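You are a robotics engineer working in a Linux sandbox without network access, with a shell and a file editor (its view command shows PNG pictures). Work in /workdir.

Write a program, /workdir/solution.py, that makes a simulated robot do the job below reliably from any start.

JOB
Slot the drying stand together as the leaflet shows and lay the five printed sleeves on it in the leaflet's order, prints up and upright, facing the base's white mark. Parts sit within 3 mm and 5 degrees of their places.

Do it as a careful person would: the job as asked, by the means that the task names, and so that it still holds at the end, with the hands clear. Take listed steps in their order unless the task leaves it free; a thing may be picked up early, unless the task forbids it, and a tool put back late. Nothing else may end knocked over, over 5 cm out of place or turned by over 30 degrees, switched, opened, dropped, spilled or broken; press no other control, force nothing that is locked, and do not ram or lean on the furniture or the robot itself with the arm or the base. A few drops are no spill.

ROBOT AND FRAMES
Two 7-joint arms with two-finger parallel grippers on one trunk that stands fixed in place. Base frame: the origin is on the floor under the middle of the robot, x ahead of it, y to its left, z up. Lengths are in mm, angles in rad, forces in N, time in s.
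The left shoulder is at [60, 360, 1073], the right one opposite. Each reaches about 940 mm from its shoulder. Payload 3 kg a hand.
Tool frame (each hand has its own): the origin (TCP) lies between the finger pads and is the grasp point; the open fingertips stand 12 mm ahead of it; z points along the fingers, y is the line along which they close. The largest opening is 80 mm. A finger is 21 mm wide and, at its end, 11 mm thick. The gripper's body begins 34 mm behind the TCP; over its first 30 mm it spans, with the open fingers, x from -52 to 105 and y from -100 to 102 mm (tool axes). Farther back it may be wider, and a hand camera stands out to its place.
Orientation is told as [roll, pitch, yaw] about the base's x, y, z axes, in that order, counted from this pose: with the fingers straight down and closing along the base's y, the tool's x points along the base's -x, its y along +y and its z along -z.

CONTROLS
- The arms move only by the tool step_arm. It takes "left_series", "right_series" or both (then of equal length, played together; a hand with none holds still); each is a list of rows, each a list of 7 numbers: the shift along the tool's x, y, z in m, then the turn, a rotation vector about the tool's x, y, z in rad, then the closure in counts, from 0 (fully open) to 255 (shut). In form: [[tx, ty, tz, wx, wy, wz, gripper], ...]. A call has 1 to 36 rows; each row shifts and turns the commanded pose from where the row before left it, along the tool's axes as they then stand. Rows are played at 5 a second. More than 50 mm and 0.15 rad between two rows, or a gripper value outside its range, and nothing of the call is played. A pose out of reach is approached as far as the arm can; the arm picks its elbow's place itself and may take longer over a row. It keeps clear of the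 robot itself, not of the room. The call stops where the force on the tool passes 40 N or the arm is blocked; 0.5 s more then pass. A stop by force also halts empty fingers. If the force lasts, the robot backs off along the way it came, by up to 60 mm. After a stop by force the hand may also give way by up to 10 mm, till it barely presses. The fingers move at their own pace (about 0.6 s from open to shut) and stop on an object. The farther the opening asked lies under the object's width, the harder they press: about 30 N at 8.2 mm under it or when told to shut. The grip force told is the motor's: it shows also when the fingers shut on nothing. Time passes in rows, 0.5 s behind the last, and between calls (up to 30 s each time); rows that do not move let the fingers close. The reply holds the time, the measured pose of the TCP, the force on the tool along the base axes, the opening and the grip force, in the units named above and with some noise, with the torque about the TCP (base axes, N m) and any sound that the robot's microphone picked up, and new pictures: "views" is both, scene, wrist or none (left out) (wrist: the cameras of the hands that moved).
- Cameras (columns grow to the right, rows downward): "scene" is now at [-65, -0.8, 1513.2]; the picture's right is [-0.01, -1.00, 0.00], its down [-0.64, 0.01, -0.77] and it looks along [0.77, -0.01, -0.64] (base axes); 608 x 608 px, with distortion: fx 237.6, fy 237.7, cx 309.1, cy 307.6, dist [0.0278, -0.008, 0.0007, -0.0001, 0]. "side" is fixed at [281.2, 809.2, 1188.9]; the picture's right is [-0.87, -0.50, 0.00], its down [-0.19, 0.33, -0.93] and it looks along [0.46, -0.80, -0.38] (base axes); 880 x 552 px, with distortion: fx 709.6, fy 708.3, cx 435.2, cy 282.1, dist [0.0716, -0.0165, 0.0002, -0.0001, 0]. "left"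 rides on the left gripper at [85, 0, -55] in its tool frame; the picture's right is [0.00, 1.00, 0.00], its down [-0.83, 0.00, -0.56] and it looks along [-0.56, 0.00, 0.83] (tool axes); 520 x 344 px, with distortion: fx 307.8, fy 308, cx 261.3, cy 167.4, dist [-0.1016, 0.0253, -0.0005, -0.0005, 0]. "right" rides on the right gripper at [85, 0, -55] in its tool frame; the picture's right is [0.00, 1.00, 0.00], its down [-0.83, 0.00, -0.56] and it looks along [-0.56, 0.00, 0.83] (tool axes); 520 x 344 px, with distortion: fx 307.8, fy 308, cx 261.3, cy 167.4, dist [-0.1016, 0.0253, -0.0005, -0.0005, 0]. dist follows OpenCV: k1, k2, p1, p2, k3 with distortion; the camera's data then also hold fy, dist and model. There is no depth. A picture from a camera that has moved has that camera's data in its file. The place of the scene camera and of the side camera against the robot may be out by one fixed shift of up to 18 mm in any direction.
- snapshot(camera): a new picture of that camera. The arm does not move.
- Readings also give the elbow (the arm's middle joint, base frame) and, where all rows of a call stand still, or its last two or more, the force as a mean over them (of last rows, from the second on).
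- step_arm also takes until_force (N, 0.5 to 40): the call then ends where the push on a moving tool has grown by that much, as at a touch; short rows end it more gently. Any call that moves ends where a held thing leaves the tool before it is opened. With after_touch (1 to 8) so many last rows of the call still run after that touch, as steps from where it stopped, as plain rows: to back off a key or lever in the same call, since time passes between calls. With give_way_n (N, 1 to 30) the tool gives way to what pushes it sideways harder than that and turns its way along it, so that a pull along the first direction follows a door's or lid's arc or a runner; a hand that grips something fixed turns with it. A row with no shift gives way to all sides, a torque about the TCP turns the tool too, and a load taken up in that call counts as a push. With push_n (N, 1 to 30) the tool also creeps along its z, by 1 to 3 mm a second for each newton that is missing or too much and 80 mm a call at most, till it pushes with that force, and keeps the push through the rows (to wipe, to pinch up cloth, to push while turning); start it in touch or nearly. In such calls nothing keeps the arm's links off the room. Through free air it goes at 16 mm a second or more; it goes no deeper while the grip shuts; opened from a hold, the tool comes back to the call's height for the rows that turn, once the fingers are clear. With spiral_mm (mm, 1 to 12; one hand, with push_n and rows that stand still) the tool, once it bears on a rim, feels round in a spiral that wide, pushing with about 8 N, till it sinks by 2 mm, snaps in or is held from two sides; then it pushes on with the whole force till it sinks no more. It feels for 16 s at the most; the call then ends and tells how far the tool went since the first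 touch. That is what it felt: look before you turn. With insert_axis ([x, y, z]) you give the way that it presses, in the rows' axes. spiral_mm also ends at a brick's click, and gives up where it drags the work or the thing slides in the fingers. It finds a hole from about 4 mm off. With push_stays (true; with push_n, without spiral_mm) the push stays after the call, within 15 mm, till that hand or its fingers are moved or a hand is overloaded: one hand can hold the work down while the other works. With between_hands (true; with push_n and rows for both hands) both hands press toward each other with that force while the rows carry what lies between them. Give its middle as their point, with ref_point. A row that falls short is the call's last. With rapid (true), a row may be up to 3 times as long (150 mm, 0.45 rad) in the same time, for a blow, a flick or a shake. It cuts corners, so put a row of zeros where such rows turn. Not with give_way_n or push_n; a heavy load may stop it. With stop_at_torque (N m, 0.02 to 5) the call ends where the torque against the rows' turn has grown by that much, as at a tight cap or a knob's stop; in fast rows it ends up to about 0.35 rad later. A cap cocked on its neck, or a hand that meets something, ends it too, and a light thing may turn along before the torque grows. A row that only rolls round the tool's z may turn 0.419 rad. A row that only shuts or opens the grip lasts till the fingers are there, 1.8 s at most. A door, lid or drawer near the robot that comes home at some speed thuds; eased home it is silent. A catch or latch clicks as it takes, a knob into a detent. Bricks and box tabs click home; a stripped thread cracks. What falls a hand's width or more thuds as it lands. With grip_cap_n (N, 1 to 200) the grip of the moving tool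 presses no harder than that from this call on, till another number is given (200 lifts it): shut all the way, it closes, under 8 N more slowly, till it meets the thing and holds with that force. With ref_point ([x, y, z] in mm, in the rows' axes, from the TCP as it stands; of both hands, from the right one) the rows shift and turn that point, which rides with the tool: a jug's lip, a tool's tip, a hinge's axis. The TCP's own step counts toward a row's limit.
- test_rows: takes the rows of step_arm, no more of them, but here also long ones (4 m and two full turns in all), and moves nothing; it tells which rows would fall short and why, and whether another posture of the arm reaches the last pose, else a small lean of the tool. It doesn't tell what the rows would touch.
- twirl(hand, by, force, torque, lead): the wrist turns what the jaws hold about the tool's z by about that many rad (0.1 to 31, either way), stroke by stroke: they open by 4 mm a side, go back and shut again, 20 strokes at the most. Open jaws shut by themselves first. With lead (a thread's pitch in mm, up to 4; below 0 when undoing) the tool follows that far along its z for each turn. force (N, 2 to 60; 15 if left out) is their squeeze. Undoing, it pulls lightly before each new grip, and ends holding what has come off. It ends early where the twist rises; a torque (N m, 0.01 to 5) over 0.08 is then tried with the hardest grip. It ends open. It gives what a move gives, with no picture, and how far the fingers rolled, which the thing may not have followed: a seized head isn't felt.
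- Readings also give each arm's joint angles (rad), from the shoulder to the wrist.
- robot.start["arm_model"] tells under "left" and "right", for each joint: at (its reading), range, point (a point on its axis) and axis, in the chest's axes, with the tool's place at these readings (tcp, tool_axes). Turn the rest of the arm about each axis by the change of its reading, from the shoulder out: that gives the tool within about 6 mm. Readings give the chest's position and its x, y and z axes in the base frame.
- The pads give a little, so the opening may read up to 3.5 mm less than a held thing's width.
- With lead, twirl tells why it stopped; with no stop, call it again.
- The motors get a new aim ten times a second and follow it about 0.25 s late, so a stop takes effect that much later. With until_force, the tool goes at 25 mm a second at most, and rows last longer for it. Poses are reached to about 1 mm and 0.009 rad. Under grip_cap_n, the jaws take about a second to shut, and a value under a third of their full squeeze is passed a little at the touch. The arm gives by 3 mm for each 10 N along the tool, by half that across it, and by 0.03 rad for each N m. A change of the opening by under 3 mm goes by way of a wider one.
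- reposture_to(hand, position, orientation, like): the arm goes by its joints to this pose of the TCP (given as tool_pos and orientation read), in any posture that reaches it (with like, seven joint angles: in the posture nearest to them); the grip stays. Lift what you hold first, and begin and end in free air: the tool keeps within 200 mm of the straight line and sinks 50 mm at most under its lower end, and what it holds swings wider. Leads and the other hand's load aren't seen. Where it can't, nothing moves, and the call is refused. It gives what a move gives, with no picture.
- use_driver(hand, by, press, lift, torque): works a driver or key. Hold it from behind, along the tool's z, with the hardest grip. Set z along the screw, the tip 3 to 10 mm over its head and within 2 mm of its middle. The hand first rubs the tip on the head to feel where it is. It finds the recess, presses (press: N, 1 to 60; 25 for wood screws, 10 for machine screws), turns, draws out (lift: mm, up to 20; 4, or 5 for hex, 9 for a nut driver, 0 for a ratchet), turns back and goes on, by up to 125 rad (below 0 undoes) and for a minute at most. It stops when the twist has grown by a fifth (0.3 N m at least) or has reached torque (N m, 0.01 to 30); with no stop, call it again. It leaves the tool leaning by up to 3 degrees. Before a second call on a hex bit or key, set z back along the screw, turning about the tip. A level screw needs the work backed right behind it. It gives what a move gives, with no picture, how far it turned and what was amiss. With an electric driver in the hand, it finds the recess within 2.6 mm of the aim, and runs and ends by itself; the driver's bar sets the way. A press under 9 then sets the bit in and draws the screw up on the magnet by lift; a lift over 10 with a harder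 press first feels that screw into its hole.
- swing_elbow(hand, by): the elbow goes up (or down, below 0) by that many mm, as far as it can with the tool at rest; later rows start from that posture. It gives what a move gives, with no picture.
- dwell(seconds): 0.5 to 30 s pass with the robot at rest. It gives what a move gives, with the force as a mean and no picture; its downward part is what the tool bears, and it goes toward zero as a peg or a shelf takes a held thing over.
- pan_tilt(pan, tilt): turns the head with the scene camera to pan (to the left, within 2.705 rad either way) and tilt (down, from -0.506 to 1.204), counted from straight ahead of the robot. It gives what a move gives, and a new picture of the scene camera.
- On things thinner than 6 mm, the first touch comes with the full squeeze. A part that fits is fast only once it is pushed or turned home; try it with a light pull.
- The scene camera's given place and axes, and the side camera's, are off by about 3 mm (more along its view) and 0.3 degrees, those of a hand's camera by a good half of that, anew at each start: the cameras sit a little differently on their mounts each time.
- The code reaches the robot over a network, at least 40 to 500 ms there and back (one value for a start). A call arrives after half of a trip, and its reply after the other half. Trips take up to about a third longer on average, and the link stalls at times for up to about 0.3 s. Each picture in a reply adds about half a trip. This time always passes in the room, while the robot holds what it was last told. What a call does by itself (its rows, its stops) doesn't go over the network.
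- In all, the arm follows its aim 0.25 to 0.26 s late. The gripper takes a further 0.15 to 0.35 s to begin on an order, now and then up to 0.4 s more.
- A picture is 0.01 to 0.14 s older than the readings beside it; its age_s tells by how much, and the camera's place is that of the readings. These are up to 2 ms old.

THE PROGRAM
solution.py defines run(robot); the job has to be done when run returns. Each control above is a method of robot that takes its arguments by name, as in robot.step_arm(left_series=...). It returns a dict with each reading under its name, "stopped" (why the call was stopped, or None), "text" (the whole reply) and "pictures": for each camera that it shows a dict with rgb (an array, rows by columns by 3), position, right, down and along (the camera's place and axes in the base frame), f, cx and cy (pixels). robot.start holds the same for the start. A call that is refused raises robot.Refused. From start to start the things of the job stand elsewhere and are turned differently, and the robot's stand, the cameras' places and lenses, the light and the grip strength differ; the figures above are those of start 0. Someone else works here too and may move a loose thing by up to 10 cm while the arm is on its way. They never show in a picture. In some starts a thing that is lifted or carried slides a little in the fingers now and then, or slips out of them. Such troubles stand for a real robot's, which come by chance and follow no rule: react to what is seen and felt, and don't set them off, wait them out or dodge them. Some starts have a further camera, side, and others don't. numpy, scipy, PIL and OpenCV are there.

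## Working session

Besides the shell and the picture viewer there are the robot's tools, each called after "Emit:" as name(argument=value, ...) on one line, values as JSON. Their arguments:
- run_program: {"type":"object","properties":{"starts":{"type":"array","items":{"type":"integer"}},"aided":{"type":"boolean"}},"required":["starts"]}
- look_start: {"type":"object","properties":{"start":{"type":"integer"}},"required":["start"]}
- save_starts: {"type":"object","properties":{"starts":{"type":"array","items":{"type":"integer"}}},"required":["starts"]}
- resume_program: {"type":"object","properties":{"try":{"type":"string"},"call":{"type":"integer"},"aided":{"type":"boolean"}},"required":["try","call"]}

Start 0 reads:
t: 0.0
left_tool_pos: [514.7, 189.5, 1046.5]
left_orientation: [0.0, 0.0, 0.0]
left_force: [0.5, -0.8, 1.4]
left_torque: [0.0, -0.03, -0.01]
left_opening: 80.2
left_gripper_force: 0.0
left_joint angles: [0.265, -0.155, 0.091, 2.314, 0.017, 0.983, 0.346]
left_elbow: [92.8, 341.3, 1397.5]
right_tool_pos: [506.8, -291.1, 994.3]
right_orientation: [0.0, 0.0, 0.0]
right_force: [0.2, -0.5, -0.5]
right_torque: [0.0, 0.01, 0.0]
right_opening: 79.7
right_gripper_force: 0.0
right_joint angles: [0.068, -0.182, 0.084, 2.491, 0.021, 0.833, 0.138]
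right_elbow: [83.4, -351.3, 1397.8]
chest position: [-0.1, 0.2, 1072.9]
chest axes: [[1.0, 0.0004, 0.0], [-0.0004, 1.0, 0.0], [0.0, 0.0, 1.0]]
head pan, tilt: [-0.009, 0.693]
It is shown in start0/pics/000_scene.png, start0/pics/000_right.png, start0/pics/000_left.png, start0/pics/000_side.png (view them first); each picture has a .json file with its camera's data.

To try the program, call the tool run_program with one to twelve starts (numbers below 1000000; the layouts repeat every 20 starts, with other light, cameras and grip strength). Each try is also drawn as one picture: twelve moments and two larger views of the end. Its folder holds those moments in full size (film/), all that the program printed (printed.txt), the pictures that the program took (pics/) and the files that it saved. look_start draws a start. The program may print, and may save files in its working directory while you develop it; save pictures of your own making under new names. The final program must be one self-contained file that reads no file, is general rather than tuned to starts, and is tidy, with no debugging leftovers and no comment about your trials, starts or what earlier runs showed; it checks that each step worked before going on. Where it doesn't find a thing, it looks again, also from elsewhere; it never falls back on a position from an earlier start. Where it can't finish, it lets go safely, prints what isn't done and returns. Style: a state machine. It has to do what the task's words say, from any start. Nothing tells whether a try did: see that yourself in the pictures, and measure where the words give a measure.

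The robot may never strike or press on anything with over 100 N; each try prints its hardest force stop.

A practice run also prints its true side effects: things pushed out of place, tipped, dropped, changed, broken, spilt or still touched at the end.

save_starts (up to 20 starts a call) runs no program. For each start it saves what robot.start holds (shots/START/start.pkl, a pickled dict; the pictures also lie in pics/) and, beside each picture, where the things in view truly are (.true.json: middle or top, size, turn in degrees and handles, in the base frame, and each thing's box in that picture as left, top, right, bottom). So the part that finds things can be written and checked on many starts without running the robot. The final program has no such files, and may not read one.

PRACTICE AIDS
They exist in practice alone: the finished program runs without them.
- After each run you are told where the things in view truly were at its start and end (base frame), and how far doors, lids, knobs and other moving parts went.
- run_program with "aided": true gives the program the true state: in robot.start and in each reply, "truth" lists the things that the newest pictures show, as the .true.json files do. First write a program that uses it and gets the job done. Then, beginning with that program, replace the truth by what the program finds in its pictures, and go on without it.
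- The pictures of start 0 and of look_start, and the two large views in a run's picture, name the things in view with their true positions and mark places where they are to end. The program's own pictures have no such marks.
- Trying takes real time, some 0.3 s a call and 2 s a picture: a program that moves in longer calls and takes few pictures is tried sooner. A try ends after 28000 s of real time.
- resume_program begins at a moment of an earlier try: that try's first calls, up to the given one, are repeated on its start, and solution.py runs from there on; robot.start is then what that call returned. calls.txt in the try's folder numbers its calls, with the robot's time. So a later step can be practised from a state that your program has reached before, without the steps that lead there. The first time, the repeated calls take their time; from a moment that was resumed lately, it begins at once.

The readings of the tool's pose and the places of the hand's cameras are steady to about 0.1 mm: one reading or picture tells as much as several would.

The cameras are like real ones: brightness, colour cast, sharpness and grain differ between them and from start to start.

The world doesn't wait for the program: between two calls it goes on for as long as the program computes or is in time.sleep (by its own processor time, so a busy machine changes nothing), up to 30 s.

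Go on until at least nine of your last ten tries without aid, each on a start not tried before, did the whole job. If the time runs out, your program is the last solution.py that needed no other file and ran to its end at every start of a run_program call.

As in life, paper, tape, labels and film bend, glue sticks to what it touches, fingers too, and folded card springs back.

```bash
cd /workdir; ls -laR . | head -50; nproc; free -g; python3 -c "import numpy, scipy, cv2, PIL; print(numpy.__version__, scipy.__version__, cv2.__version__, PIL.__version__)"; for f in start0/pics/*.json; do echo $f; cat $f; echo; done
```

```text
.:
total 16
drwxr-xr-x  4 agent agent 4096 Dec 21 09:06 .
drwxr-xr-x 22 root  root  4096 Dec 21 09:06 ..
drwxr-xr-x  2 agent agent 4096 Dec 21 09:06 pics
drwxr-xr-x  3 agent agent 4096 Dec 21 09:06 start0

./pics:
total 8
drwxr-xr-x 2 agent agent 4096 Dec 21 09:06 .
drwxr-xr-x 4 agent agent 4096 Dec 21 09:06 ..

./start0:
total 12
drwxr-xr-x 3 agent agent 4096 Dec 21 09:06 .
drwxr-xr-x 4 agent agent 4096 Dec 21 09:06 ..
drwxr-xr-x 2 agent agent 4096 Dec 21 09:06 pics

./start0/pics:
total 1580
drwxr-xr-x 2 agent agent   4096 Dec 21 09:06 .
drwxr-xr-x 3 agent agent   4096 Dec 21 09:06 ..
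-rw-r--r-- 1 agent agent    272 Jan  1  1970 000_left.json
-rw-r--r-- 1 agent agent 244374 Jan  1  1970 000_left.png
-rw-r--r-- 1 agent agent    271 Jan  1  1970 000_right.json
-rw-r--r-- 1 agent agent 236906 Jan  1  1970 000_right.png
-rw-r--r-- 1 agent agent    267 Jan  1  1970 000_scene.json
-rw-r--r-- 1 agent agent 471674 Jan  1  1970 000_scene.png
-rw-r--r-- 1 agent agent    276 Jan  1  1970 000_side.json
-rw-r--r-- 1 agent agent 633839 Jan  1  1970 000_side.png
2
               total        used        free      shared  buff/cache   available
Mem:               3           0           3           0           0           3
Swap:              0           0           0
2.3.5 1.16.1 4.12.0 12.3.0
start0/pics/000_left.json
{"position": [429.3, 190.8, 1101.3], "right": [0.0012, 1.0, 0.0003], "down": [0.8265, -0.0011, 0.563], "along": [0.563, -0.0004, -0.8265], "f": 307.8, "cx": 261.3, "cy": 167.4, "fy": 308.0, "dist": [-0.1016, 0.0253, -0.0005, -0.0005, 0], "model": "radial", "age_s": 0.016}
start0/pics/000_right.json
{"position": [421.6, -291.5, 1049.2], "right": [-0.0002, 1.0, 0.0], "down": [0.8261, 0.0001, 0.5636], "along": [0.5636, 0.0001, -0.8261], "f": 307.8, "cx": 261.3, "cy": 167.4, "fy": 308.0, "dist": [-0.1016, 0.0253, -0.0005, -0.0005, 0], "model": "radial", "age_s": 0.037}
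start0/pics/000_scene.json
{"position": [-65.0, -0.8, 1513.2], "right": [-0.0078, -1.0, 0.0], "down": [-0.6392, 0.005, -0.769], "along": [0.769, -0.006, -0.6393], "f": 237.6, "cx": 309.1, "cy": 307.6, "fy": 237.7, "dist": [0.0278, -0.008, 0.0007, -0.0001, 0], "model": "radial", "age_s": 0.033}
start0/pics/000_side.json
{"position": [281.2, 809.2, 1188.9], "right": [-0.8673, -0.4978, 0.0], "down": [-0.1884, 0.3282, -0.9256], "along": [0.4608, -0.8028, -0.3784], "f": 709.6, "cx": 435.2, "cy": 282.1, "fy": 708.3, "dist": [0.0716, -0.0165, 0.0002, -0.0001, 0], "model": "radial", "age_s": 0.085}
```

View /workdir/start0/pics/000_scene.png

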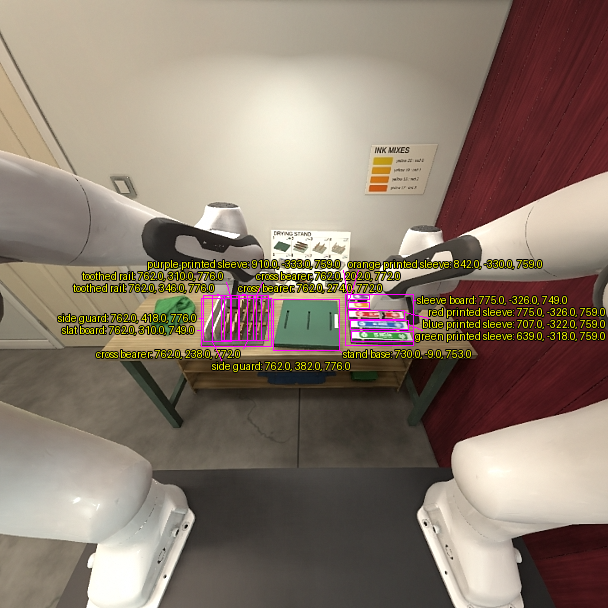

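View /workdir/start0/pics/000_right.png

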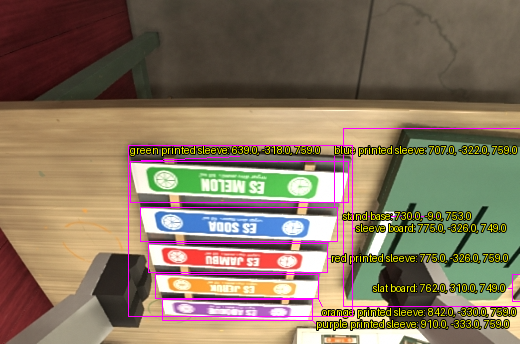

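View /workdir/start0/pics/000_left.png

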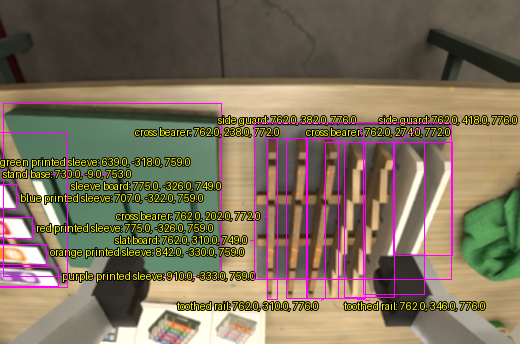

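View /workdir/start0/pics/000_side.png

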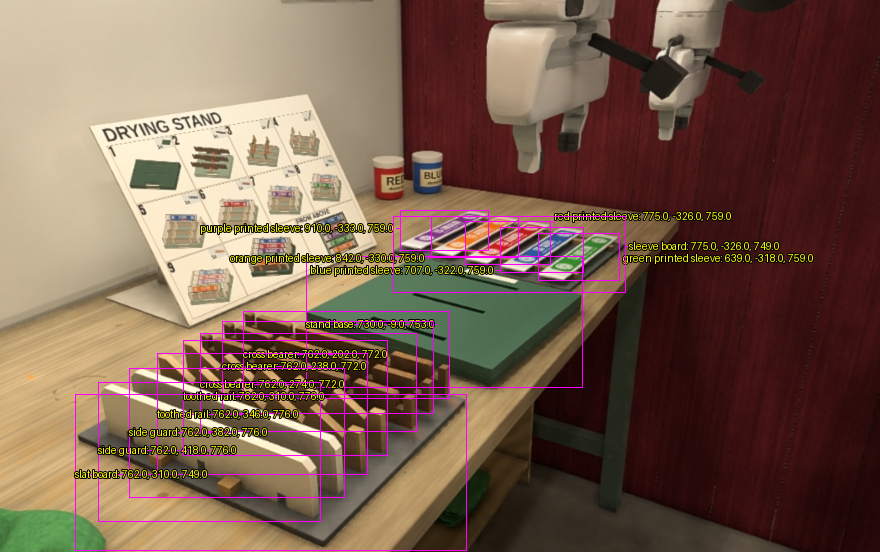

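Emit:
save_starts(starts=[0,1,2,3,4,5,6,7,8,9,10,11,12,13,14,15,16,17,18,19])

```text
shots/0: start.pkl, pics/000_scene.true.json, pics/000_right.true.json, pics/000_left.true.json, pics/000_side.true.json
shots/1: start.pkl, pics/000_scene.true.json, pics/000_right.true.json, pics/000_left.true.json, pics/000_side.true.json
shots/2: start.pkl, pics/000_scene.true.json, pics/000_right.true.json, pics/000_left.true.json, pics/000_side.true.json
shots/3: start.pkl, pics/000_scene.true.json, pics/000_right.true.json, pics/000_left.true.json, pics/000_side.true.json
shots/4: start.pkl, pics/000_scene.true.json, pics/000_right.true.json, pics/000_left.true.json, pics/000_side.true.json
shots/5: start.pkl, pics/000_scene.true.json, pics/000_right.true.json, pics/000_left.true.json, pics/000_side.true.json
shots/6: start.pkl, pics/000_scene.true.json, pics/000_right.true.json, pics/000_left.true.json, pics/000_side.true.json
shots/7: start.pkl, pics/000_scene.true.json, pics/000_right.true.json, pics/000_left.true.json, pics/000_side.true.json
shots/8: start.pkl, pics/000_scene.true.json, pics/000_right.true.json, pics/000_left.true.json, pics/000_side.true.json
shots/9: start.pkl, pics/000_scene.true.json, pics/000_right.true.json, pics/000_left.true.json, pics/000_side.true.json
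shots/10: start.pkl, pics/000_scene.true.json, pics/000_right.true.json, pics/000_left.true.json, pics/000_side.true.json
shots/11: start.pkl, pics/000_scene.true.json, pics/000_right.true.json, pics/000_left.true.json, pics/000_side.true.json
shots/12: start.pkl, pics/000_scene.true.json, pics/000_right.true.json, pics/000_left.true.json, pics/000_side.true.json
shots/13: start.pkl, pics/000_scene.true.json, pics/000_right.true.json, pics/000_left.true.json, pics/000_side.true.json
shots/14: start.pkl, pics/000_scene.true.json, pics/000_right.true.json, pics/000_left.true.json, pics/000_side.true.json
shots/15: start.pkl, pics/000_scene.true.json, pics/000_right.true.json, pics/000_left.true.json, pics/000_side.true.json
shots/16: start.pkl, pics/000_scene.true.json, pics/000_right.true.json, pics/000_left.true.json, pics/000_side.true.json
shots/17: start.pkl, pics/000_scene.true.json, pics/000_right.true.json, pics/000_left.true.json, pics/000_side.true.json
shots/18: start.pkl, pics/000_scene.true.json, pics/000_right.true.json, pics/000_left.true.json, pics/000_side.true.json
shots/19: start.pkl, pics/000_scene.true.json, pics/000_right.true.json, pics/000_left.true.json, pics/000_side.true.json
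```

```bash
cd /workdir; ls -R shots/0; cat shots/0/pics/000_scene.true.json; echo; python3 -c "
import pickle
d=pickle.load(open('shots/0/start.pkl','rb'))
for k,v in d.items():
    if k=='pictures':
        for c,p in v.items(): print(c,{a:(b if a!='rgb' else b.shape) for a,b in p.items()})
    else: print(k,':',v)
"
```

```text
shots/0:
pics
start.pkl

shots/0/pics:
000_left.json
000_left.png
000_left.true.json
000_right.json
000_right.png
000_right.true.json
000_scene.json
000_scene.png
000_scene.true.json
000_side.json
000_side.png
000_side.true.json
{"time_s": 0.0, "things": [{"name": "stand base", "centre": [730.0, -9.0, 753.0], "size": [296.0, 270.0, 27.0], "yaw": -4.0, "tilt": 0, "foot_top_z": [740.0, 767.0], "box": [273, 299, 339, 350]}, {"name": "cross bearer", "centre": [762.0, 274.0, 772.0], "size": [296.0, 9.0, 48.0], "yaw": 0.0, "tilt": 0, "foot_top_z": [748.0, 795.0], "box": [238, 295, 253, 340]}, {"name": "cross bearer", "centre": [762.0, 238.0, 772.0], "size": [296.0, 9.0, 48.0], "yaw": 0.0, "tilt": 0, "foot_top_z": [748.0, 795.0], "box": [247, 295, 261, 340]}, {"name": "cross bearer", "centre": [762.0, 202.0, 772.0], "size": [296.0, 9.0, 48.0], "yaw": 0.0, "tilt": 0, "foot_top_z": [748.0, 795.0], "box": [256, 295, 268, 340]}, {"name": "toothed rail", "centre": [762.0, 346.0, 776.0], "size": [270.0, 9.0, 56.0], "yaw": 0.0, "tilt": 0, "foot_top_z": [748.0, 804.0], "box": [221, 295, 239, 340]}, {"name": "side guard", "centre": [762.0, 418.0, 776.0], "size": [270.0, 9.0, 56.0], "yaw": 0.0, "tilt": 0, "foot_top_z": [748.0, 804.0], "box": [203, 295, 224, 341]}, {"name": "toothed rail", "centre": [762.0, 310.0, 776.0], "size": [270.0, 9.0, 56.0], "yaw": 0.0, "tilt": 0, "foot_top_z": [748.0, 804.0], "box": [230, 295, 247, 340]}, {"name": "side guard", "centre":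 [762.0, 382.0, 776.0], "size": [270.0, 9.0, 56.0], "yaw": 0.0, "tilt": 0, "foot_top_z": [748.0, 804.0], "box": [212, 295, 231, 341]}, {"name": "orange printed sleeve", "centre": [842.0, -330.0, 759.0], "size": [250.0, 44.0, 3.0], "yaw": -93.0, "tilt": 0, "foot_top_z": [758.0, 761.0], "box": [348, 302, 369, 308]}, {"name": "green printed sleeve", "centre": [639.0, -318.0, 759.0], "size": [250.0, 44.0, 3.0], "yaw": -93.0, "tilt": 0, "foot_top_z": [758.0, 761.0], "box": [351, 331, 413, 341]}, {"name": "purple printed sleeve", "centre": [910.0, -333.0, 759.0], "size": [250.0, 44.0, 3.0], "yaw": -93.0, "tilt": 0, "foot_top_z": [758.0, 761.0], "box": [347, 294, 369, 299]}, {"name": "red printed sleeve", "centre": [775.0, -326.0, 759.0], "size": [250.0, 44.0, 3.0], "yaw": -93.0, "tilt": 0, "foot_top_z": [758.0, 761.0], "box": [348, 310, 404, 319]}, {"name": "blue printed sleeve", "centre": [707.0, -322.0, 759.0], "size": [250.0, 44.0, 3.0], "yaw": -93.0, "tilt": 0, "foot_top_z": [758.0, 761.0], "box": [350, 320, 408, 329]}, {"name": "sleeve board", "centre": [775.0, -326.0, 749.0], "size": [260.0, 340.0, 18.0], "yaw": -93.0, "tilt": 0, "foot_top_z": [740.0, 758.0], "box": [345, 294, 413, 345]}, {"name": "slat board", "centre": [762.0, 310.0, 749.0], "size": [260.0, 320.0, 19.0], "yaw": -90.0, "tilt": 0, "foot_top_z": [740.0, 759.0], "box": [201, 298, 271, 346]}]}
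stopped : None
text : t: 0.0
left_tool_pos: [514.7, 189.5, 1046.5]
left_orientation: [0.0, 0.0, 0.0]
left_force: [0.5, -0.8, 1.4]
left_torque: [0.0, -0.03, -0.01]
left_opening: 80.2
left_gripper_force: 0.0
left_joint angles: [0.265, -0.155, 0.091, 2.314, 0.017, 0.983, 0.346]
left_elbow: [92.8, 341.3, 1397.5]
right_tool_pos: [506.8, -291.1, 994.3]
right_orientation: [0.0, 0.0, 0.0]
right_force: [0.2, -0.5, -0.5]
right_torque: [0.0, 0.01, 0.0]
right_opening: 79.7
right_gripper_force: 0.0
right_joint angles: [0.068, -0.182, 0.084, 2.491, 0.021, 0.833, 0.138]
right_elbow: [83.4, -351.3, 1397.8]
chest position: [-0.1, 0.2, 1072.9]
chest axes: [[1.0, 0.0004, 0.0], [-0.0004, 1.0, 0.0], [0.0, 0.0, 1.0]]
head pan, tilt: [-0.009, 0.693]
t : 0.0
left_tool_pos : [514.7, 189.5, 1046.5]
left_orientation : [0.0, 0.0, 0.0]
left_force : [0.5, -0.8, 1.4]
left_torque : [0.0, -0.03, -0.01]
left_opening : 80.2
left_gripper_force : 0.0
left_joint angles : [0.265, -0.155, 0.091, 2.314, 0.017, 0.983, 0.346]
left_elbow : [92.8, 341.3, 1397.5]
right_tool_pos : [506.8, -291.1, 994.3]
right_orientation : [0.0, 0.0, 0.0]
right_force : [0.2, -0.5, -0.5]
right_torque : [0.0, 0.01, 0.0]
right_opening : 79.7
right_gripper_force : 0.0
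right_joint angles : [0.068, -0.182, 0.084, 2.491, 0.021, 0.833, 0.138]
right_elbow : [83.4, -351.3, 1397.8]
chest position : [-0.1, 0.2, 1072.9]
chest axes : [[1.0, 0.0004, 0.0], [-0.0004, 1.0, 0.0], [0.0, 0.0, 1.0]]
head pan, tilt : [-0.009, 0.693]
scene {'position': array([-6.5000e+01, -8.0000e-01,  1.5132e+03]), 'right': array([-0.0078, -1.    ,  0.    ]), 'down': array([-0.6392,  0.005 , -0.769 ]), 'along': array([ 0.769 , -0.006 , -0.6393]), 'f': 237.6, 'cx': 309.1, 'cy': 307.6, 'fy': 237.7, 'dist': array([ 0.0278, -0.008 ,  0.0007, -0.0001,  0.    ]), 'model': 'radial', 'age_s': 0.033, 'rgb': (608, 608, 3)}
right {'position': array([ 421.6, -291.5, 1049.2]), 'right': array([-2.e-04,  1.e+00,  0.e+00]), 'down': array([8.261e-01, 1.000e-04, 5.636e-01]), 'along': array([ 5.636e-01,  1.000e-04, -8.261e-01]), 'f': 307.8, 'cx': 261.3, 'cy': 167.4, 'fy': 308.0, 'dist': array([-0.1016,  0.0253, -0.0005, -0.0005,  0.    ]), 'model': 'radial', 'age_s': 0.037, 'rgb': (344, 520, 3)}
left {'position': array([ 429.3,  190.8, 1101.3]), 'right': array([1.2e-03, 1.0e+00, 3.0e-04]), 'down': array([ 0.8265, -0.0011,  0.563 ]), 'along': array([ 5.630e-01, -4.000e-04, -8.265e-01]), 'f': 307.8, 'cx': 261.3, 'cy': 167.4, 'fy': 308.0, 'dist': array([-0.1016,  0.0253, -0.0005, -0.0005,  0.    ]), 'model': 'radial', 'age_s': 0.016, 'rgb': (344, 520, 3)}
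side {'position': array([ 281.2,  809.2, 1188.9]), 'right': array([-0.8673, -0.4978,  0.    ]), 'down': array([-0.1884,  0.3282, -0.9256]), 'along': array([ 0.4608, -0.8028, -0.3784]), 'f': 709.6, 'cx': 435.2, 'cy': 282.1, 'fy': 708.3, 'dist': array([ 0.0716, -0.0165,  0.0002, -0.0001,  0.    ]), 'model': 'radial', 'age_s': 0.085, 'rgb': (552, 880, 3)}
arm_model : {'left': {'at': [0.26546, -0.15603, 0.09128, 2.31466, 0.0171, 0.98297, 0.3454], 'range': [[-2.86234, 2.86234], [-1.72788, 1.72788], [-2.86234, 2.86234], [0.10472, 3.03687], [-2.86234, 2.86234], [-0.57596, 3.12414], [-3.64774, 2.07694]], 'point': [[60.0, 360.0, 0.0], [60.0, 360.0, 0.0], [12.6, 372.9, 312.2], [89.0, 344.3, 324.9], [432.0, 219.1, 180.4], [432.0, 219.1, 180.4], [514.7, 189.3, 73.3]], 'axis': [[0.0, 0.0, -1.0], [0.2624, 0.965, 0.0], [0.1499, -0.0408, -0.9879], [0.3481, 0.9373, 0.0142], [-0.7825, 0.2822, 0.5551], [0.3393, 0.9407, -0.0001], [0.0007, -0.0002, 1.0]], 'slides': [False, False, False, False, False, False, False], 'tcp': [514.7, 189.3, -26.7], 'tool_axes': [[-1.0, 0.0007, 0.0007], [0.0007, 1.0, 0.0002], [-0.0007, 0.0002, -1.0]]}, 'right': {'at': [0.06894, -0.18134, 0.0836, 2.48971, 0.02042, 0.8327, 0.13701], 'range': [[-2.86234, 2.86234], [-1.72788, 1.72788], [-2.86234, 2.86234], [0.10472, 3.03687], [-2.86234, 2.86234], [-0.57596, 3.12414], [-3.64774, 2.07694]], 'point': [[60.0, -360.0, 0.0], [60.0, -360.0, 0.0], [3.1, -363.9, 310.8], [83.3, -351.5, 325.6], [419.5, -303.3, 128.3], [419.5, -303.3, 128.3], [506.6, -291.2, 21.3]], 'axis': [[0.0, 0.0, 1.0], [-0.0689, 0.9976, 0.0], [-0.1799, -0.0124, 0.9836], [-0.1506, 0.9885, -0.0151], [0.7327, 0.1013, -0.6729], [-0.137, 0.9906, 0.0], [-0.0001, 0.0, -1.0]], 'slides': [False, False, False, False, False, False, False], 'tcp': [506.6, -291.2, -78.7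], 'tool_axes': [[-1.0, -0.0004, 0.0001], [-0.0004, 1.0, 0.0], [-0.0001, 0.0, -1.0]]}}
```

```bash
cd /workdir; cat > /tmp/a.py <<'E'
import pickle, json
for s in range(20):
    d=pickle.load(open(f'shots/{s}/start.pkl','rb'))
    th={}
    al=[]
    for c in ['scene','side','left','right']:
        try: t=json.load(open(f'shots/{s}/pics/000_{c}.true.json'))['things']
        except: continue
        for x in t:
            k=(x['name'],tuple(x['centre']))
            if k not in th: th[k]=x
    print('==',s,list(d['pictures']), d['left_tool_pos'],d['right_tool_pos'],d['chest position'],d['head pan, tilt'], d['left_orientation'])
    for k in sorted(th):
        x=th[k]; print('   ',x['name'],x['centre'],x['size'],x['yaw'],x['foot_top_z'], {a:b for a,b in x.items() if a not in('name','centre','size','yaw','tilt','foot_top_z','box')} or '')
E
python3 /tmp/a.py | head -170
```

```text
== 0 ['scene', 'right', 'left', 'side'] [514.7, 189.5, 1046.5] [506.8, -291.1, 994.3] [-0.1, 0.2, 1072.9] [-0.009, 0.693] [0.0, 0.0, 0.0]
    blue printed sleeve [707.0, -322.0, 759.0] [250.0, 44.0, 3.0] -93.0 [758.0, 761.0] 
    cross bearer [762.0, 202.0, 772.0] [296.0, 9.0, 48.0] 0.0 [748.0, 795.0] 
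    cross bearer [762.0, 238.0, 772.0] [296.0, 9.0, 48.0] 0.0 [748.0, 795.0] 
    cross bearer [762.0, 274.0, 772.0] [296.0, 9.0, 48.0] 0.0 [748.0, 795.0] 
    green printed sleeve [639.0, -318.0, 759.0] [250.0, 44.0, 3.0] -93.0 [758.0, 761.0] 
    orange printed sleeve [842.0, -330.0, 759.0] [250.0, 44.0, 3.0] -93.0 [758.0, 761.0] 
    purple printed sleeve [910.0, -333.0, 759.0] [250.0, 44.0, 3.0] -93.0 [758.0, 761.0] 
    red printed sleeve [775.0, -326.0, 759.0] [250.0, 44.0, 3.0] -93.0 [758.0, 761.0] 
    side guard [762.0, 382.0, 776.0] [270.0, 9.0, 56.0] 0.0 [748.0, 804.0] 
    side guard [762.0, 418.0, 776.0] [270.0, 9.0, 56.0] 0.0 [748.0, 804.0] 
    slat board [762.0, 310.0, 749.0] [260.0, 320.0, 19.0] -90.0 [740.0, 759.0] 
    sleeve board [775.0, -326.0, 749.0] [260.0, 340.0, 18.0] -93.0 [740.0, 758.0] 
    stand base [730.0, -9.0, 753.0] [296.0, 270.0, 27.0] -4.0 [740.0, 767.0] 
    toothed rail [762.0, 310.0, 776.0] [270.0, 9.0, 56.0] 0.0 [748.0, 804.0] 
    toothed rail [762.0, 346.0, 776.0] [270.0, 9.0, 56.0] 0.0 [748.0, 804.0] 
== 1 ['scene', 'right', 'left', 'side'] [562.8, 354.5, 1048.6] [486.1, -184.9, 992.4] [-0.1, -0.2, 1072.8] [0.061, 0.883] [0.0, 0.0, 0.0]
    blue printed sleeve [392.0, -263.0, 759.0] [250.0, 44.0, 3.0] -90.0 [758.0, 761.0] 
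    cross bearer [462.0, 252.0, 772.0] [296.0, 9.0, 48.0] 0.0 [748.0, 795.0] 
    cross bearer [462.0, 288.0, 772.0] [296.0, 9.0, 48.0] 0.0 [748.0, 795.0] 
    cross bearer [462.0, 324.0, 772.0] [296.0, 9.0, 48.0] 0.0 [748.0, 795.0] 
    green printed sleeve [324.0, -263.0, 759.0] [250.0, 44.0, 3.0] -90.0 [758.0, 761.0] 
    leaflet [798.0, 74.0, 873.0] [420.0, 193.0, 265.0] -92.0 [740.0, 1005.0] 
    orange printed sleeve [528.0, -264.0, 759.0] [250.0, 44.0, 3.0] -90.0 [758.0, 761.0] 
    purple printed sleeve [596.0, -264.0, 759.0] [250.0, 44.0, 3.0] -90.0 [758.0, 761.0] 
    red printed sleeve [460.0, -264.0, 759.0] [250.0, 44.0, 3.0] -90.0 [758.0, 761.0] 
    side guard [462.0, 432.0, 776.0] [270.0, 9.0, 56.0] 0.0 [748.0, 804.0] 
    side guard [462.0, 468.0, 776.0] [270.0, 9.0, 56.0] 0.0 [748.0, 804.0] 
    slat board [462.0, 360.0, 749.0] [260.0, 320.0, 19.0] -90.0 [740.0, 759.0] 
    sleeve board [460.0, -264.0, 749.0] [260.0, 340.0, 18.0] -90.0 [740.0, 758.0] 
    stand base [459.0, 39.0, 753.0] [296.0, 270.0, 27.0] -91.0 [740.0, 767.0] 
    toothed rail [462.0, 360.0, 776.0] [270.0, 9.0, 56.0] 0.0 [748.0, 804.0] 
    toothed rail [462.0, 396.0, 776.0] [270.0, 9.0, 56.0] 0.0 [748.0, 804.0] 
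== 2 ['scene', 'right', 'left', 'side'] [568.5, 344.0, 1086.4] [653.7, -209.1, 1013.3] [-0.0, -0.1, 1073.0] [0.101, 0.962] [0.0, 0.0, -0.001]
    blue printed sleeve [465.0, -199.0, 759.0] [250.0, 44.0, 3.0] -95.0 [758.0, 761.0] 
    cross bearer [519.0, 302.0, 772.0] [296.0, 9.0, 48.0] -2.0 [748.0, 795.0] 
    cross bearer [520.0, 338.0, 772.0] [296.0, 9.0, 48.0] -2.0 [748.0, 795.0] 
    cross bearer [522.0, 374.0, 772.0] [296.0, 9.0, 48.0] -2.0 [748.0, 795.0] 
    green printed sleeve [397.0, -193.0, 759.0] [250.0, 44.0, 3.0] -95.0 [758.0, 761.0] 
    leaflet [840.0, 80.0, 873.0] [420.0, 193.0, 265.0] -88.0 [740.0, 1005.0] 
    orange printed sleeve [600.0, -210.0, 759.0] [250.0, 44.0, 3.0] -95.0 [758.0, 761.0] 
    purple printed sleeve [668.0, -216.0, 759.0] [250.0, 44.0, 3.0] -95.0 [758.0, 761.0] 
    red printed sleeve [532.0, -205.0, 759.0] [250.0, 44.0, 3.0] -95.0 [758.0, 761.0] 
    side guard [526.0, 481.0, 776.0] [270.0, 9.0, 56.0] -2.0 [748.0, 804.0] 
    side guard [527.0, 517.0, 776.0] [270.0, 9.0, 56.0] -2.0 [748.0, 804.0] 
    slat board [523.0, 409.0, 749.0] [260.0, 320.0, 19.0] -92.0 [740.0, 759.0] 
    sleeve board [532.0, -205.0, 749.0] [260.0, 340.0, 18.0] -95.0 [740.0, 758.0] 
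    stand base [503.0, 105.0, 753.0] [296.0, 270.0, 27.0] -90.0 [740.0, 767.0] 
    toothed rail [523.0, 409.0, 776.0] [270.0, 9.0, 56.0] -2.0 [748.0, 804.0] 
    toothed rail [525.0, 445.0, 776.0] [270.0, 9.0, 56.0] -2.0 [748.0, 804.0] 
== 3 ['scene', 'right', 'left', 'side'] [585.5, 106.6, 1010.5] [529.5, -276.4, 1042.7] [0.0, 0.1, 1073.0] [-0.093, 0.836] [0.0, 0.0, 0.0]
    blue printed sleeve [546.0, -386.0, 759.0] [250.0, 44.0, 3.0] -87.0 [758.0, 761.0] 
    cross bearer [620.0, 152.0, 772.0] [296.0, 9.0, 48.0] 0.0 [748.0, 795.0] 
    cross bearer [621.0, 188.0, 772.0] [296.0, 9.0, 48.0] 0.0 [748.0, 795.0] 
    cross bearer [621.0, 224.0, 772.0] [296.0, 9.0, 48.0] 0.0 [748.0, 795.0] 
    green printed sleeve [478.0, -390.0, 759.0] [250.0, 44.0, 3.0] -87.0 [758.0, 761.0] 
    leaflet [928.0, -23.0, 873.0] [420.0, 193.0, 265.0] -92.0 [740.0, 1005.0] 
    orange printed sleeve [682.0, -378.0, 759.0] [250.0, 44.0, 3.0] -87.0 [758.0, 761.0] 
    purple printed sleeve [750.0, -374.0, 759.0] [250.0, 44.0, 3.0] -87.0 [758.0, 761.0] 
    red printed sleeve [614.0, -382.0, 759.0] [250.0, 44.0, 3.0] -87.0 [758.0, 761.0] 
    side guard [621.0, 332.0, 776.0] [270.0, 9.0, 56.0] 0.0 [748.0, 804.0] 
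    side guard [621.0, 368.0, 776.0] [270.0, 9.0, 56.0] 0.0 [748.0, 804.0] 
    slat board [621.0, 260.0, 749.0] [260.0, 320.0, 19.0] -90.0 [740.0, 759.0] 
    sleeve board [614.0, -382.0, 749.0] [260.0, 340.0, 18.0] -87.0 [740.0, 758.0] 
    stand base [598.0, -50.0, 753.0] [296.0, 270.0, 27.0] -91.0 [740.0, 767.0] 
    toothed rail [621.0, 260.0, 776.0] [270.0, 9.0, 56.0] 0.0 [748.0, 804.0] 
    toothed rail [621.0, 296.0, 776.0] [270.0, 9.0, 56.0] 0.0 [748.0, 804.0] 
== 4 ['scene', 'right', 'left', 'side'] [587.0, 379.5, 1034.1] [620.5, -184.3, 1047.9] [0.0, -0.3, 1073.0] [0.11, 0.852] [0.0, 0.0, 0.0]
    blue printed sleeve [589.0, -235.0, 759.0] [250.0, 44.0, 3.0] -90.0 [758.0, 761.0] 
    cross bearer [676.0, 369.0, 772.0] [296.0, 9.0, 48.0] 0.0 [748.0, 795.0] 
    cross bearer [677.0, 297.0, 772.0] [296.0, 9.0, 48.0] 0.0 [748.0, 795.0] 
    cross bearer [677.0, 333.0, 772.0] [296.0, 9.0, 48.0] 0.0 [748.0, 795.0] 
    green printed sleeve [521.0, -235.0, 759.0] [250.0, 44.0, 3.0] -90.0 [758.0, 761.0] 
    orange printed sleeve [725.0, -235.0, 759.0] [250.0, 44.0, 3.0] -90.0 [758.0, 761.0] 
    purple printed sleeve [793.0, -235.0, 759.0] [250.0, 44.0, 3.0] -90.0 [758.0, 761.0] 
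    red printed sleeve [657.0, -235.0, 759.0] [250.0, 44.0, 3.0] -90.0 [758.0, 761.0] 
    side guard [675.0, 513.0, 776.0] [270.0, 9.0, 56.0] 0.0 [748.0, 804.0] 
    side guard [676.0, 477.0, 776.0] [270.0, 9.0, 56.0] 0.0 [748.0, 804.0] 
    slat board [676.0, 405.0, 749.0] [260.0, 320.0, 19.0] -90.0 [740.0, 759.0] 
    sleeve board [657.0, -235.0, 749.0] [260.0, 340.0, 18.0] -90.0 [740.0, 758.0] 
    stand base [671.0, 104.0, 753.0] [296.0, 270.0, 27.0] -88.0 [740.0, 767.0] 
    toothed rail [676.0, 405.0, 776.0] [270.0, 9.0, 56.0] 0.0 [748.0, 804.0] 
    toothed rail [676.0, 441.0, 776.0] [270.0, 9.0, 56.0] 0.0 [748.0, 804.0] 
== 5 ['scene', 'right', 'left', 'side'] [462.5, 276.2, 1053.7] [568.7, -81.4, 999.7] [0.0, -0.1, 1073.1] [0.152, 0.881] [0.0, 0.0, 0.0]
    blue printed sleeve [401.0, -226.0, 759.0] [250.0, 44.0, 3.0] -88.0 [758.0, 761.0] 
    cross bearer [462.0, 302.0, 772.0] [296.0, 9.0, 48.0] 0.0 [748.0, 795.0] 
    cross bearer [462.0, 338.0, 772.0] [296.0, 9.0, 48.0] 0.0 [748.0, 795.0] 
    cross bearer [462.0, 374.0, 772.0] [296.0, 9.0, 48.0] 0.0 [748.0, 795.0] 
    green printed sleeve [333.0, -228.0, 759.0] [250.0, 44.0, 3.0] -88.0 [758.0, 761.0] 
    leaflet [788.0, 82.0, 873.0] [420.0, 193.0, 265.0] -90.0 [740.0, 1005.0] 
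    orange printed sleeve [537.0, -221.0, 759.0] [250.0, 44.0, 3.0] -88.0 [758.0, 761.0] 
    purple printed sleeve [605.0, -218.0, 759.0] [250.0, 44.0, 3.0] -88.0 [758.0, 761.0] 
    red printed sleeve [469.0, -223.0, 759.0] [250.0, 44.0, 3.0] -88.0 [758.0, 761.0] 
    side guard [462.0, 482.0, 776.0] [270.0, 9.0, 56.0] 0.0 [748.0, 804.0] 
    side guard [462.0, 518.0, 776.0] [270.0, 9.0, 56.0] 0.0 [748.0, 804.0] 
    slat board [462.0, 410.0, 749.0] [260.0, 320.0, 19.0] -90.0 [740.0, 759.0] 
    sleeve board [469.0, -223.0, 749.0] [260.0, 340.0, 18.0] -88.0 [740.0, 758.0] 
    stand base [486.0, 113.0, 753.0] [296.0, 270.0, 27.0] -90.0 [740.0, 767.0] 
    toothed rail [462.0, 410.0, 776.0] [270.0, 9.0, 56.0] 0.0 [748.0, 804.0] 
    toothed rail [462.0, 446.0, 776.0] [270.0, 9.0, 56.0] 0.0 [748.0, 804.0] 
== 6 ['scene', 'right', 'left', 'side'] [601.2, 238.1, 1020.3] [570.0, -301.2, 987.5] [-0.0, -0.2, 1072.9] [-0.049, 0.728] [0.0, 0.0, 0.0]
    blue printed sleeve [586.0, -335.0, 759.0] [250.0, 44.0, 3.0] -92.0 [758.0, 761.0] 
    cross bearer [672.0, 277.0, 772.0] [296.0, 9.0, 48.0] 3.0 [748.0, 795.0] 
    cross bearer [674.0, 241.0, 772.0] [296.0, 9.0, 48.0] 3.0 [748.0, 795.0] 
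    cross bearer [676.0, 205.0, 772.0] [296.0, 9.0, 48.0] 3.0 [748.0, 795.0] 
    green printed sleeve [518.0, -333.0, 759.0] [250.0, 44.0, 3.0] -92.0 [758.0, 761.0] 
    orange printed sleeve [722.0, -339.0, 759.0] [250.0, 44.0, 3.0] -92.0 [758.0, 761.0] 
    purple printed sleeve [790.0, -341.0, 759.0] [250.0, 44.0, 3.0] -92.0 [758.0, 761.0] 
    red printed sleeve [654.0, -337.0, 759.0] [250.0, 44.0, 3.0] -92.0 [758.0, 761.0] 
    side guard [663.0, 421.0, 776.0] [270.0, 9.0, 56.0] 3.0 [748.0, 804.0] 
    side guard [665.0, 385.0, 776.0] [270.0, 9.0, 56.0] 3.0 [748.0, 804.0] 
    slat board [669.0, 313.0, 749.0] [260.0, 320.0, 19.0] -87.0 [740.0, 759.0] 
    sleeve board [654.0, -337.0, 749.0] [260.0, 340.0, 18.0] -92.0 [740.0, 758.0] 
    stand base [687.0, -1.0, 753.0] [296.0, 270.0, 27.0] -92.0 [740.0, 767.0] 
    toothed rail [667.0, 349.0, 776.0] [270.0, 9.0, 56.0] 3.0 [748.0, 804.0] 
    toothed rail [669.0, 313.0, 776.0] [270.0, 9.0, 56.0] 3.0 [748.0, 804.0] 
== 7 ['scene', 'right', 'left', 'side'] [651.8, 238.6, 1090.0] [499.6, -238.4, 995.5] [-0.1, -0.1, 1073.1] [-0.044, 0.86] [0.0, 0.0, 0.0]
    blue printed sleeve [496.0, -365.0, 759.0] [250.0, 44.0, 3.0] -89.0 [758.0, 761.0] 
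    cross bearer [578.0, 226.0, 772.0] [296.0, 9.0, 48.0] 1.0 [748.0, 795.0] 
    cross bearer [579.0, 154.0, 772.0] [296.0, 9.0, 48.0] 1.0 [748.0, 795.0] 
    cross bearer [579.0, 190.0, 772.0] [296.0, 9.0, 48.0] 1.0 [748.0, 795.0] 
    green printed sleeve [428.0, -365.0, 759.0] [250.0, 44.0, 3.0] -89.0 [758.0, 761.0] 
    orange printed sleeve [632.0, -363.0, 759.0] [250.0, 44.0, 3.0] -89.0 [758.0, 761.0] 
    purple printed sleeve [700.0, -363.0, 759.0] [250.0, 44.0, 3.0] -89.0 [758.0, 761.0] 
    red printed sleeve [564.0, -364.0, 759.0] [250.0, 44.0, 3.0] -89.0 [758.0, 761.0] 
    side guard [577.0, 334.0, 776.0] [270.0, 9.0, 56.0] 1.0 [748.0, 804.0] 
    side guard [577.0, 370.0, 776.0] [270.0, 9.0, 56.0] 1.0 [748.0, 804.0] 
    slat board [578.0, 262.0, 749.0] [260.0, 320.0, 19.0] -89.0 [740.0, 759.0] 
    sleeve board [564.0, -364.0, 749.0] [260.0, 340.0, 18.0] -89.0 [740.0, 758.0] 
    stand base [589.0, -63.0, 753.0] [296.0, 270.0, 27.0] -91.0 [740.0, 767.0] 
    toothed rail [577.0, 298.0, 776.0] [270.0, 9.0, 56.0] 1.0 [748.0, 804.0] 
    toothed rail [578.0, 262.0, 776.0] [270.0, 9.0, 56.0] 1.0 [748.0, 804.0] 
== 8 ['scene', 'right', 'left', 'side'] [537.8, 121.8, 987.1] [507.4, -308.8, 1020.2] [0.0, 0.0, 1073.0] [-0.065, 0.85] [0.0, 0.0, 0.0]
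    blue printed sleeve [518.0, -367.0, 759.0] [250.0, 44.0, 3.0] -92.0 [758.0, 761.0] 
    cross bearer [562.0, 152.0, 772.0] [296.0, 9.0, 48.0] 0.0 [748.0, 795.0] 
    cross bearer [562.0, 188.0, 772.0] [296.0, 9.0, 48.0] 0.0 [748.0, 795.0] 
    cross bearer [562.0, 224.0, 772.0] [296.0, 9.0, 48.0] 0.0 [748.0, 795.0] 
    green printed sleeve [450.0, -364.0, 759.0] [250.0, 44.0, 3.0] -92.0 [758.0, 761.0] 
    leaflet [913.0, -23.0, 873.0] [420.0, 193.0, 265.0] -90.0 [740.0, 1005.0] 
    orange printed sleeve [654.0, -372.0, 759.0] [250.0, 44.0, 3.0] -92.0 [758.0, 761.0] 
    purple printed sleeve [722.0, -374.0, 759.0] [250.0, 44.0, 3.0] -92.0 [758.0, 761.0] 
    red printed sleeve [586.0, -369.0, 759.0] [250.0, 44.0, 3.0] -92.0 [758.0, 761.0] 
    side guard [562.0, 332.0, 776.0] [270.0, 9.0, 56.0] 0.0 [748.0, 804.0] 
    side guard [562.0, 368.0, 776.0] [270.0, 9.0, 56.0] 0.0 [748.0, 804.0] 
    slat board [562.0, 260.0, 749.0] [260.0, 320.0, 19.0] -90.0 [740.0, 759.0] 
    sleeve board [586.0, -369.0, 749.0] [260.0, 340.0, 18.0] -92.0 [740.0, 758.0] 
    stand base [564.0, -60.0, 753.0] [296.0, 270.0, 27.0] -93.0 [740.0, 767.0] 
    toothed rail [562.0, 260.0, 776.0] [270.0, 9.0, 56.0] 0.0 [748.0, 804.0] 
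    toothed rail [562.0, 296.0, 776.0] [270.0, 9.0, 56.0] 0.0 [748.0, 804.0] 
== 9 ['scene', 'right', 'left', 'side'] [614.5, 118.1, 1067.8] [462.8, -293.4, 1023.4] [0.0, 0.0, 1073.0] [-0.059, 0.799] [0.0, 0.0, 0.0]
    blue printed sleeve [456.0, -381.0, 759.0] [250.0, 44.0, 3.0] -92.0 [758.0, 761.0] 
    cross bearer [512.0, 152.0, 772.0] [296.0, 9.0, 48.0] 0.0 [748.0, 795.0] 
    cross bearer [512.0, 188.0, 772.0] [296.0, 9.0, 48.0] 0.0 [748.0, 795.0] 
    cross bearer [512.0, 224.0, 772.0] [296.0, 9.0, 48.0] 0.0 [748.0, 795.0] 
    green printed sleeve [388.0, -379.0, 759.0] [250.0, 44.0, 3.0] -92.0 [758.0, 761.0] 
    leaflet [824.0, -38.0, 873.0] [420.0, 193.0, 265.0] -87.0 [740.0, 1005.0] 
    orange printed sleeve [592.0, -387.0, 759.0] [250.0, 44.0, 3.0] -92.0 [758.0, 761.0] 
    purple printed sleeve [660.0, -389.0, 759.0] [250.0, 44.0, 3.0] -92.0 [758.0, 761.0] 
    red printed sleeve [524.0, -384.0, 759.0] [250.0, 44.0, 3.0] -92.0 [758.0, 761.0] 
    side guard [512.0, 332.0, 776.0] [270.0, 9.0, 56.0] 0.0 [748.0, 804.0] 
    side guard [512.0, 368.0, 776.0] [270.0, 9.0, 56.0] 0.0 [748.0, 804.0] 
    slat board [512.0, 260.0, 749.0] [260.0, 320.0, 19.0] -90.0 [740.0, 759.0] 
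    sleeve board [524.0, -384.0, 749.0] [260.0, 340.0, 18.0] -92.0 [740.0, 758.0] 
    stand base [497.0, -46.0, 753.0] [296.0, 270.0, 27.0] -86.0 [740.0, 767.0] 
    toothed rail [512.0, 260.0, 776.0] [270.0, 9.0, 56.0] 0.0 [748.0, 804.0] 
    toothed rail [512.0, 296.0, 776.0] [270.0, 9.0, 56.0] 0.0 [748.0, 804.0] 
== 10 ['scene', 'right', 'left', 'side'] [462.2, 306.5, 1044.4] [534.8, -134.4, 1012.2] [-0.2, 0.1, 1073.0] [0.201, 0.84] [0.0, 0.0, 0.0]
    blue printed sleeve [566.0, -169.0, 759.0] [250.0, 44.0, 3.0] -95.0 [758.0, 761.0] 
    cross bearer [602.0, 350.0, 772.0] [296.0, 9.0, 48.0] -1.0 [748.0, 795.0] 
    cross bearer [602.0, 386.0, 772.0] [296.0, 9.0, 48.0] -1.0 [748.0, 795.0] Traceback (most recent call last):
  File "/tmp/a.py", line 14, in <module>
    x=th[k]; print('   ',x['name'],x['centre'],x['size'],x['yaw'],x['foot_top_z'], {a:b for a,b in x.items() if a not in('name','centre','size','yaw','tilt','foot_top_z','box')} or '')
             ~~~~~^^^^^^^^^^^^^^^^^^^^^^^^^^^^^^^^^^^^^^^^^^^^^^^^^^^^^^^^^^^^^^^^^^^^^^^^^^^^^^^^^^^^^^^^^^^^^^^^^^^^^^^^^^^^^^^^^^^^^^^^^^^^^^^^^^^^^^^^^^^^^^^^^^^^^^^^^^^^^^^^^^^^^^
BrokenPipeError: [Errno 32] Broken pipe
```

```bash
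cd /workdir; mkdir -p dev; python3 -c "
from PIL import Image
ims=[Image.open(f'shots/{s}/pics/000_scene.png').crop((130,170,490,400)).resize((540,345),Image.LANCZOS) for s in range(20)]
for k in range(2):
  M=Image.new('RGB',(540*3,345*4))
  for i,im in enumerate(ims[k*10:k*10+10]): M.paste(im,((i%3)*540,(i//3)*345))
  M.save(f'dev/scenes{k}.png')
Image.open('shots/0/pics/000_side.png').crop((70,70,400,340)).resize((1320,1080),Image.LANCZOS).save('dev/leaf.png')
"
```

```text
(no output)
```

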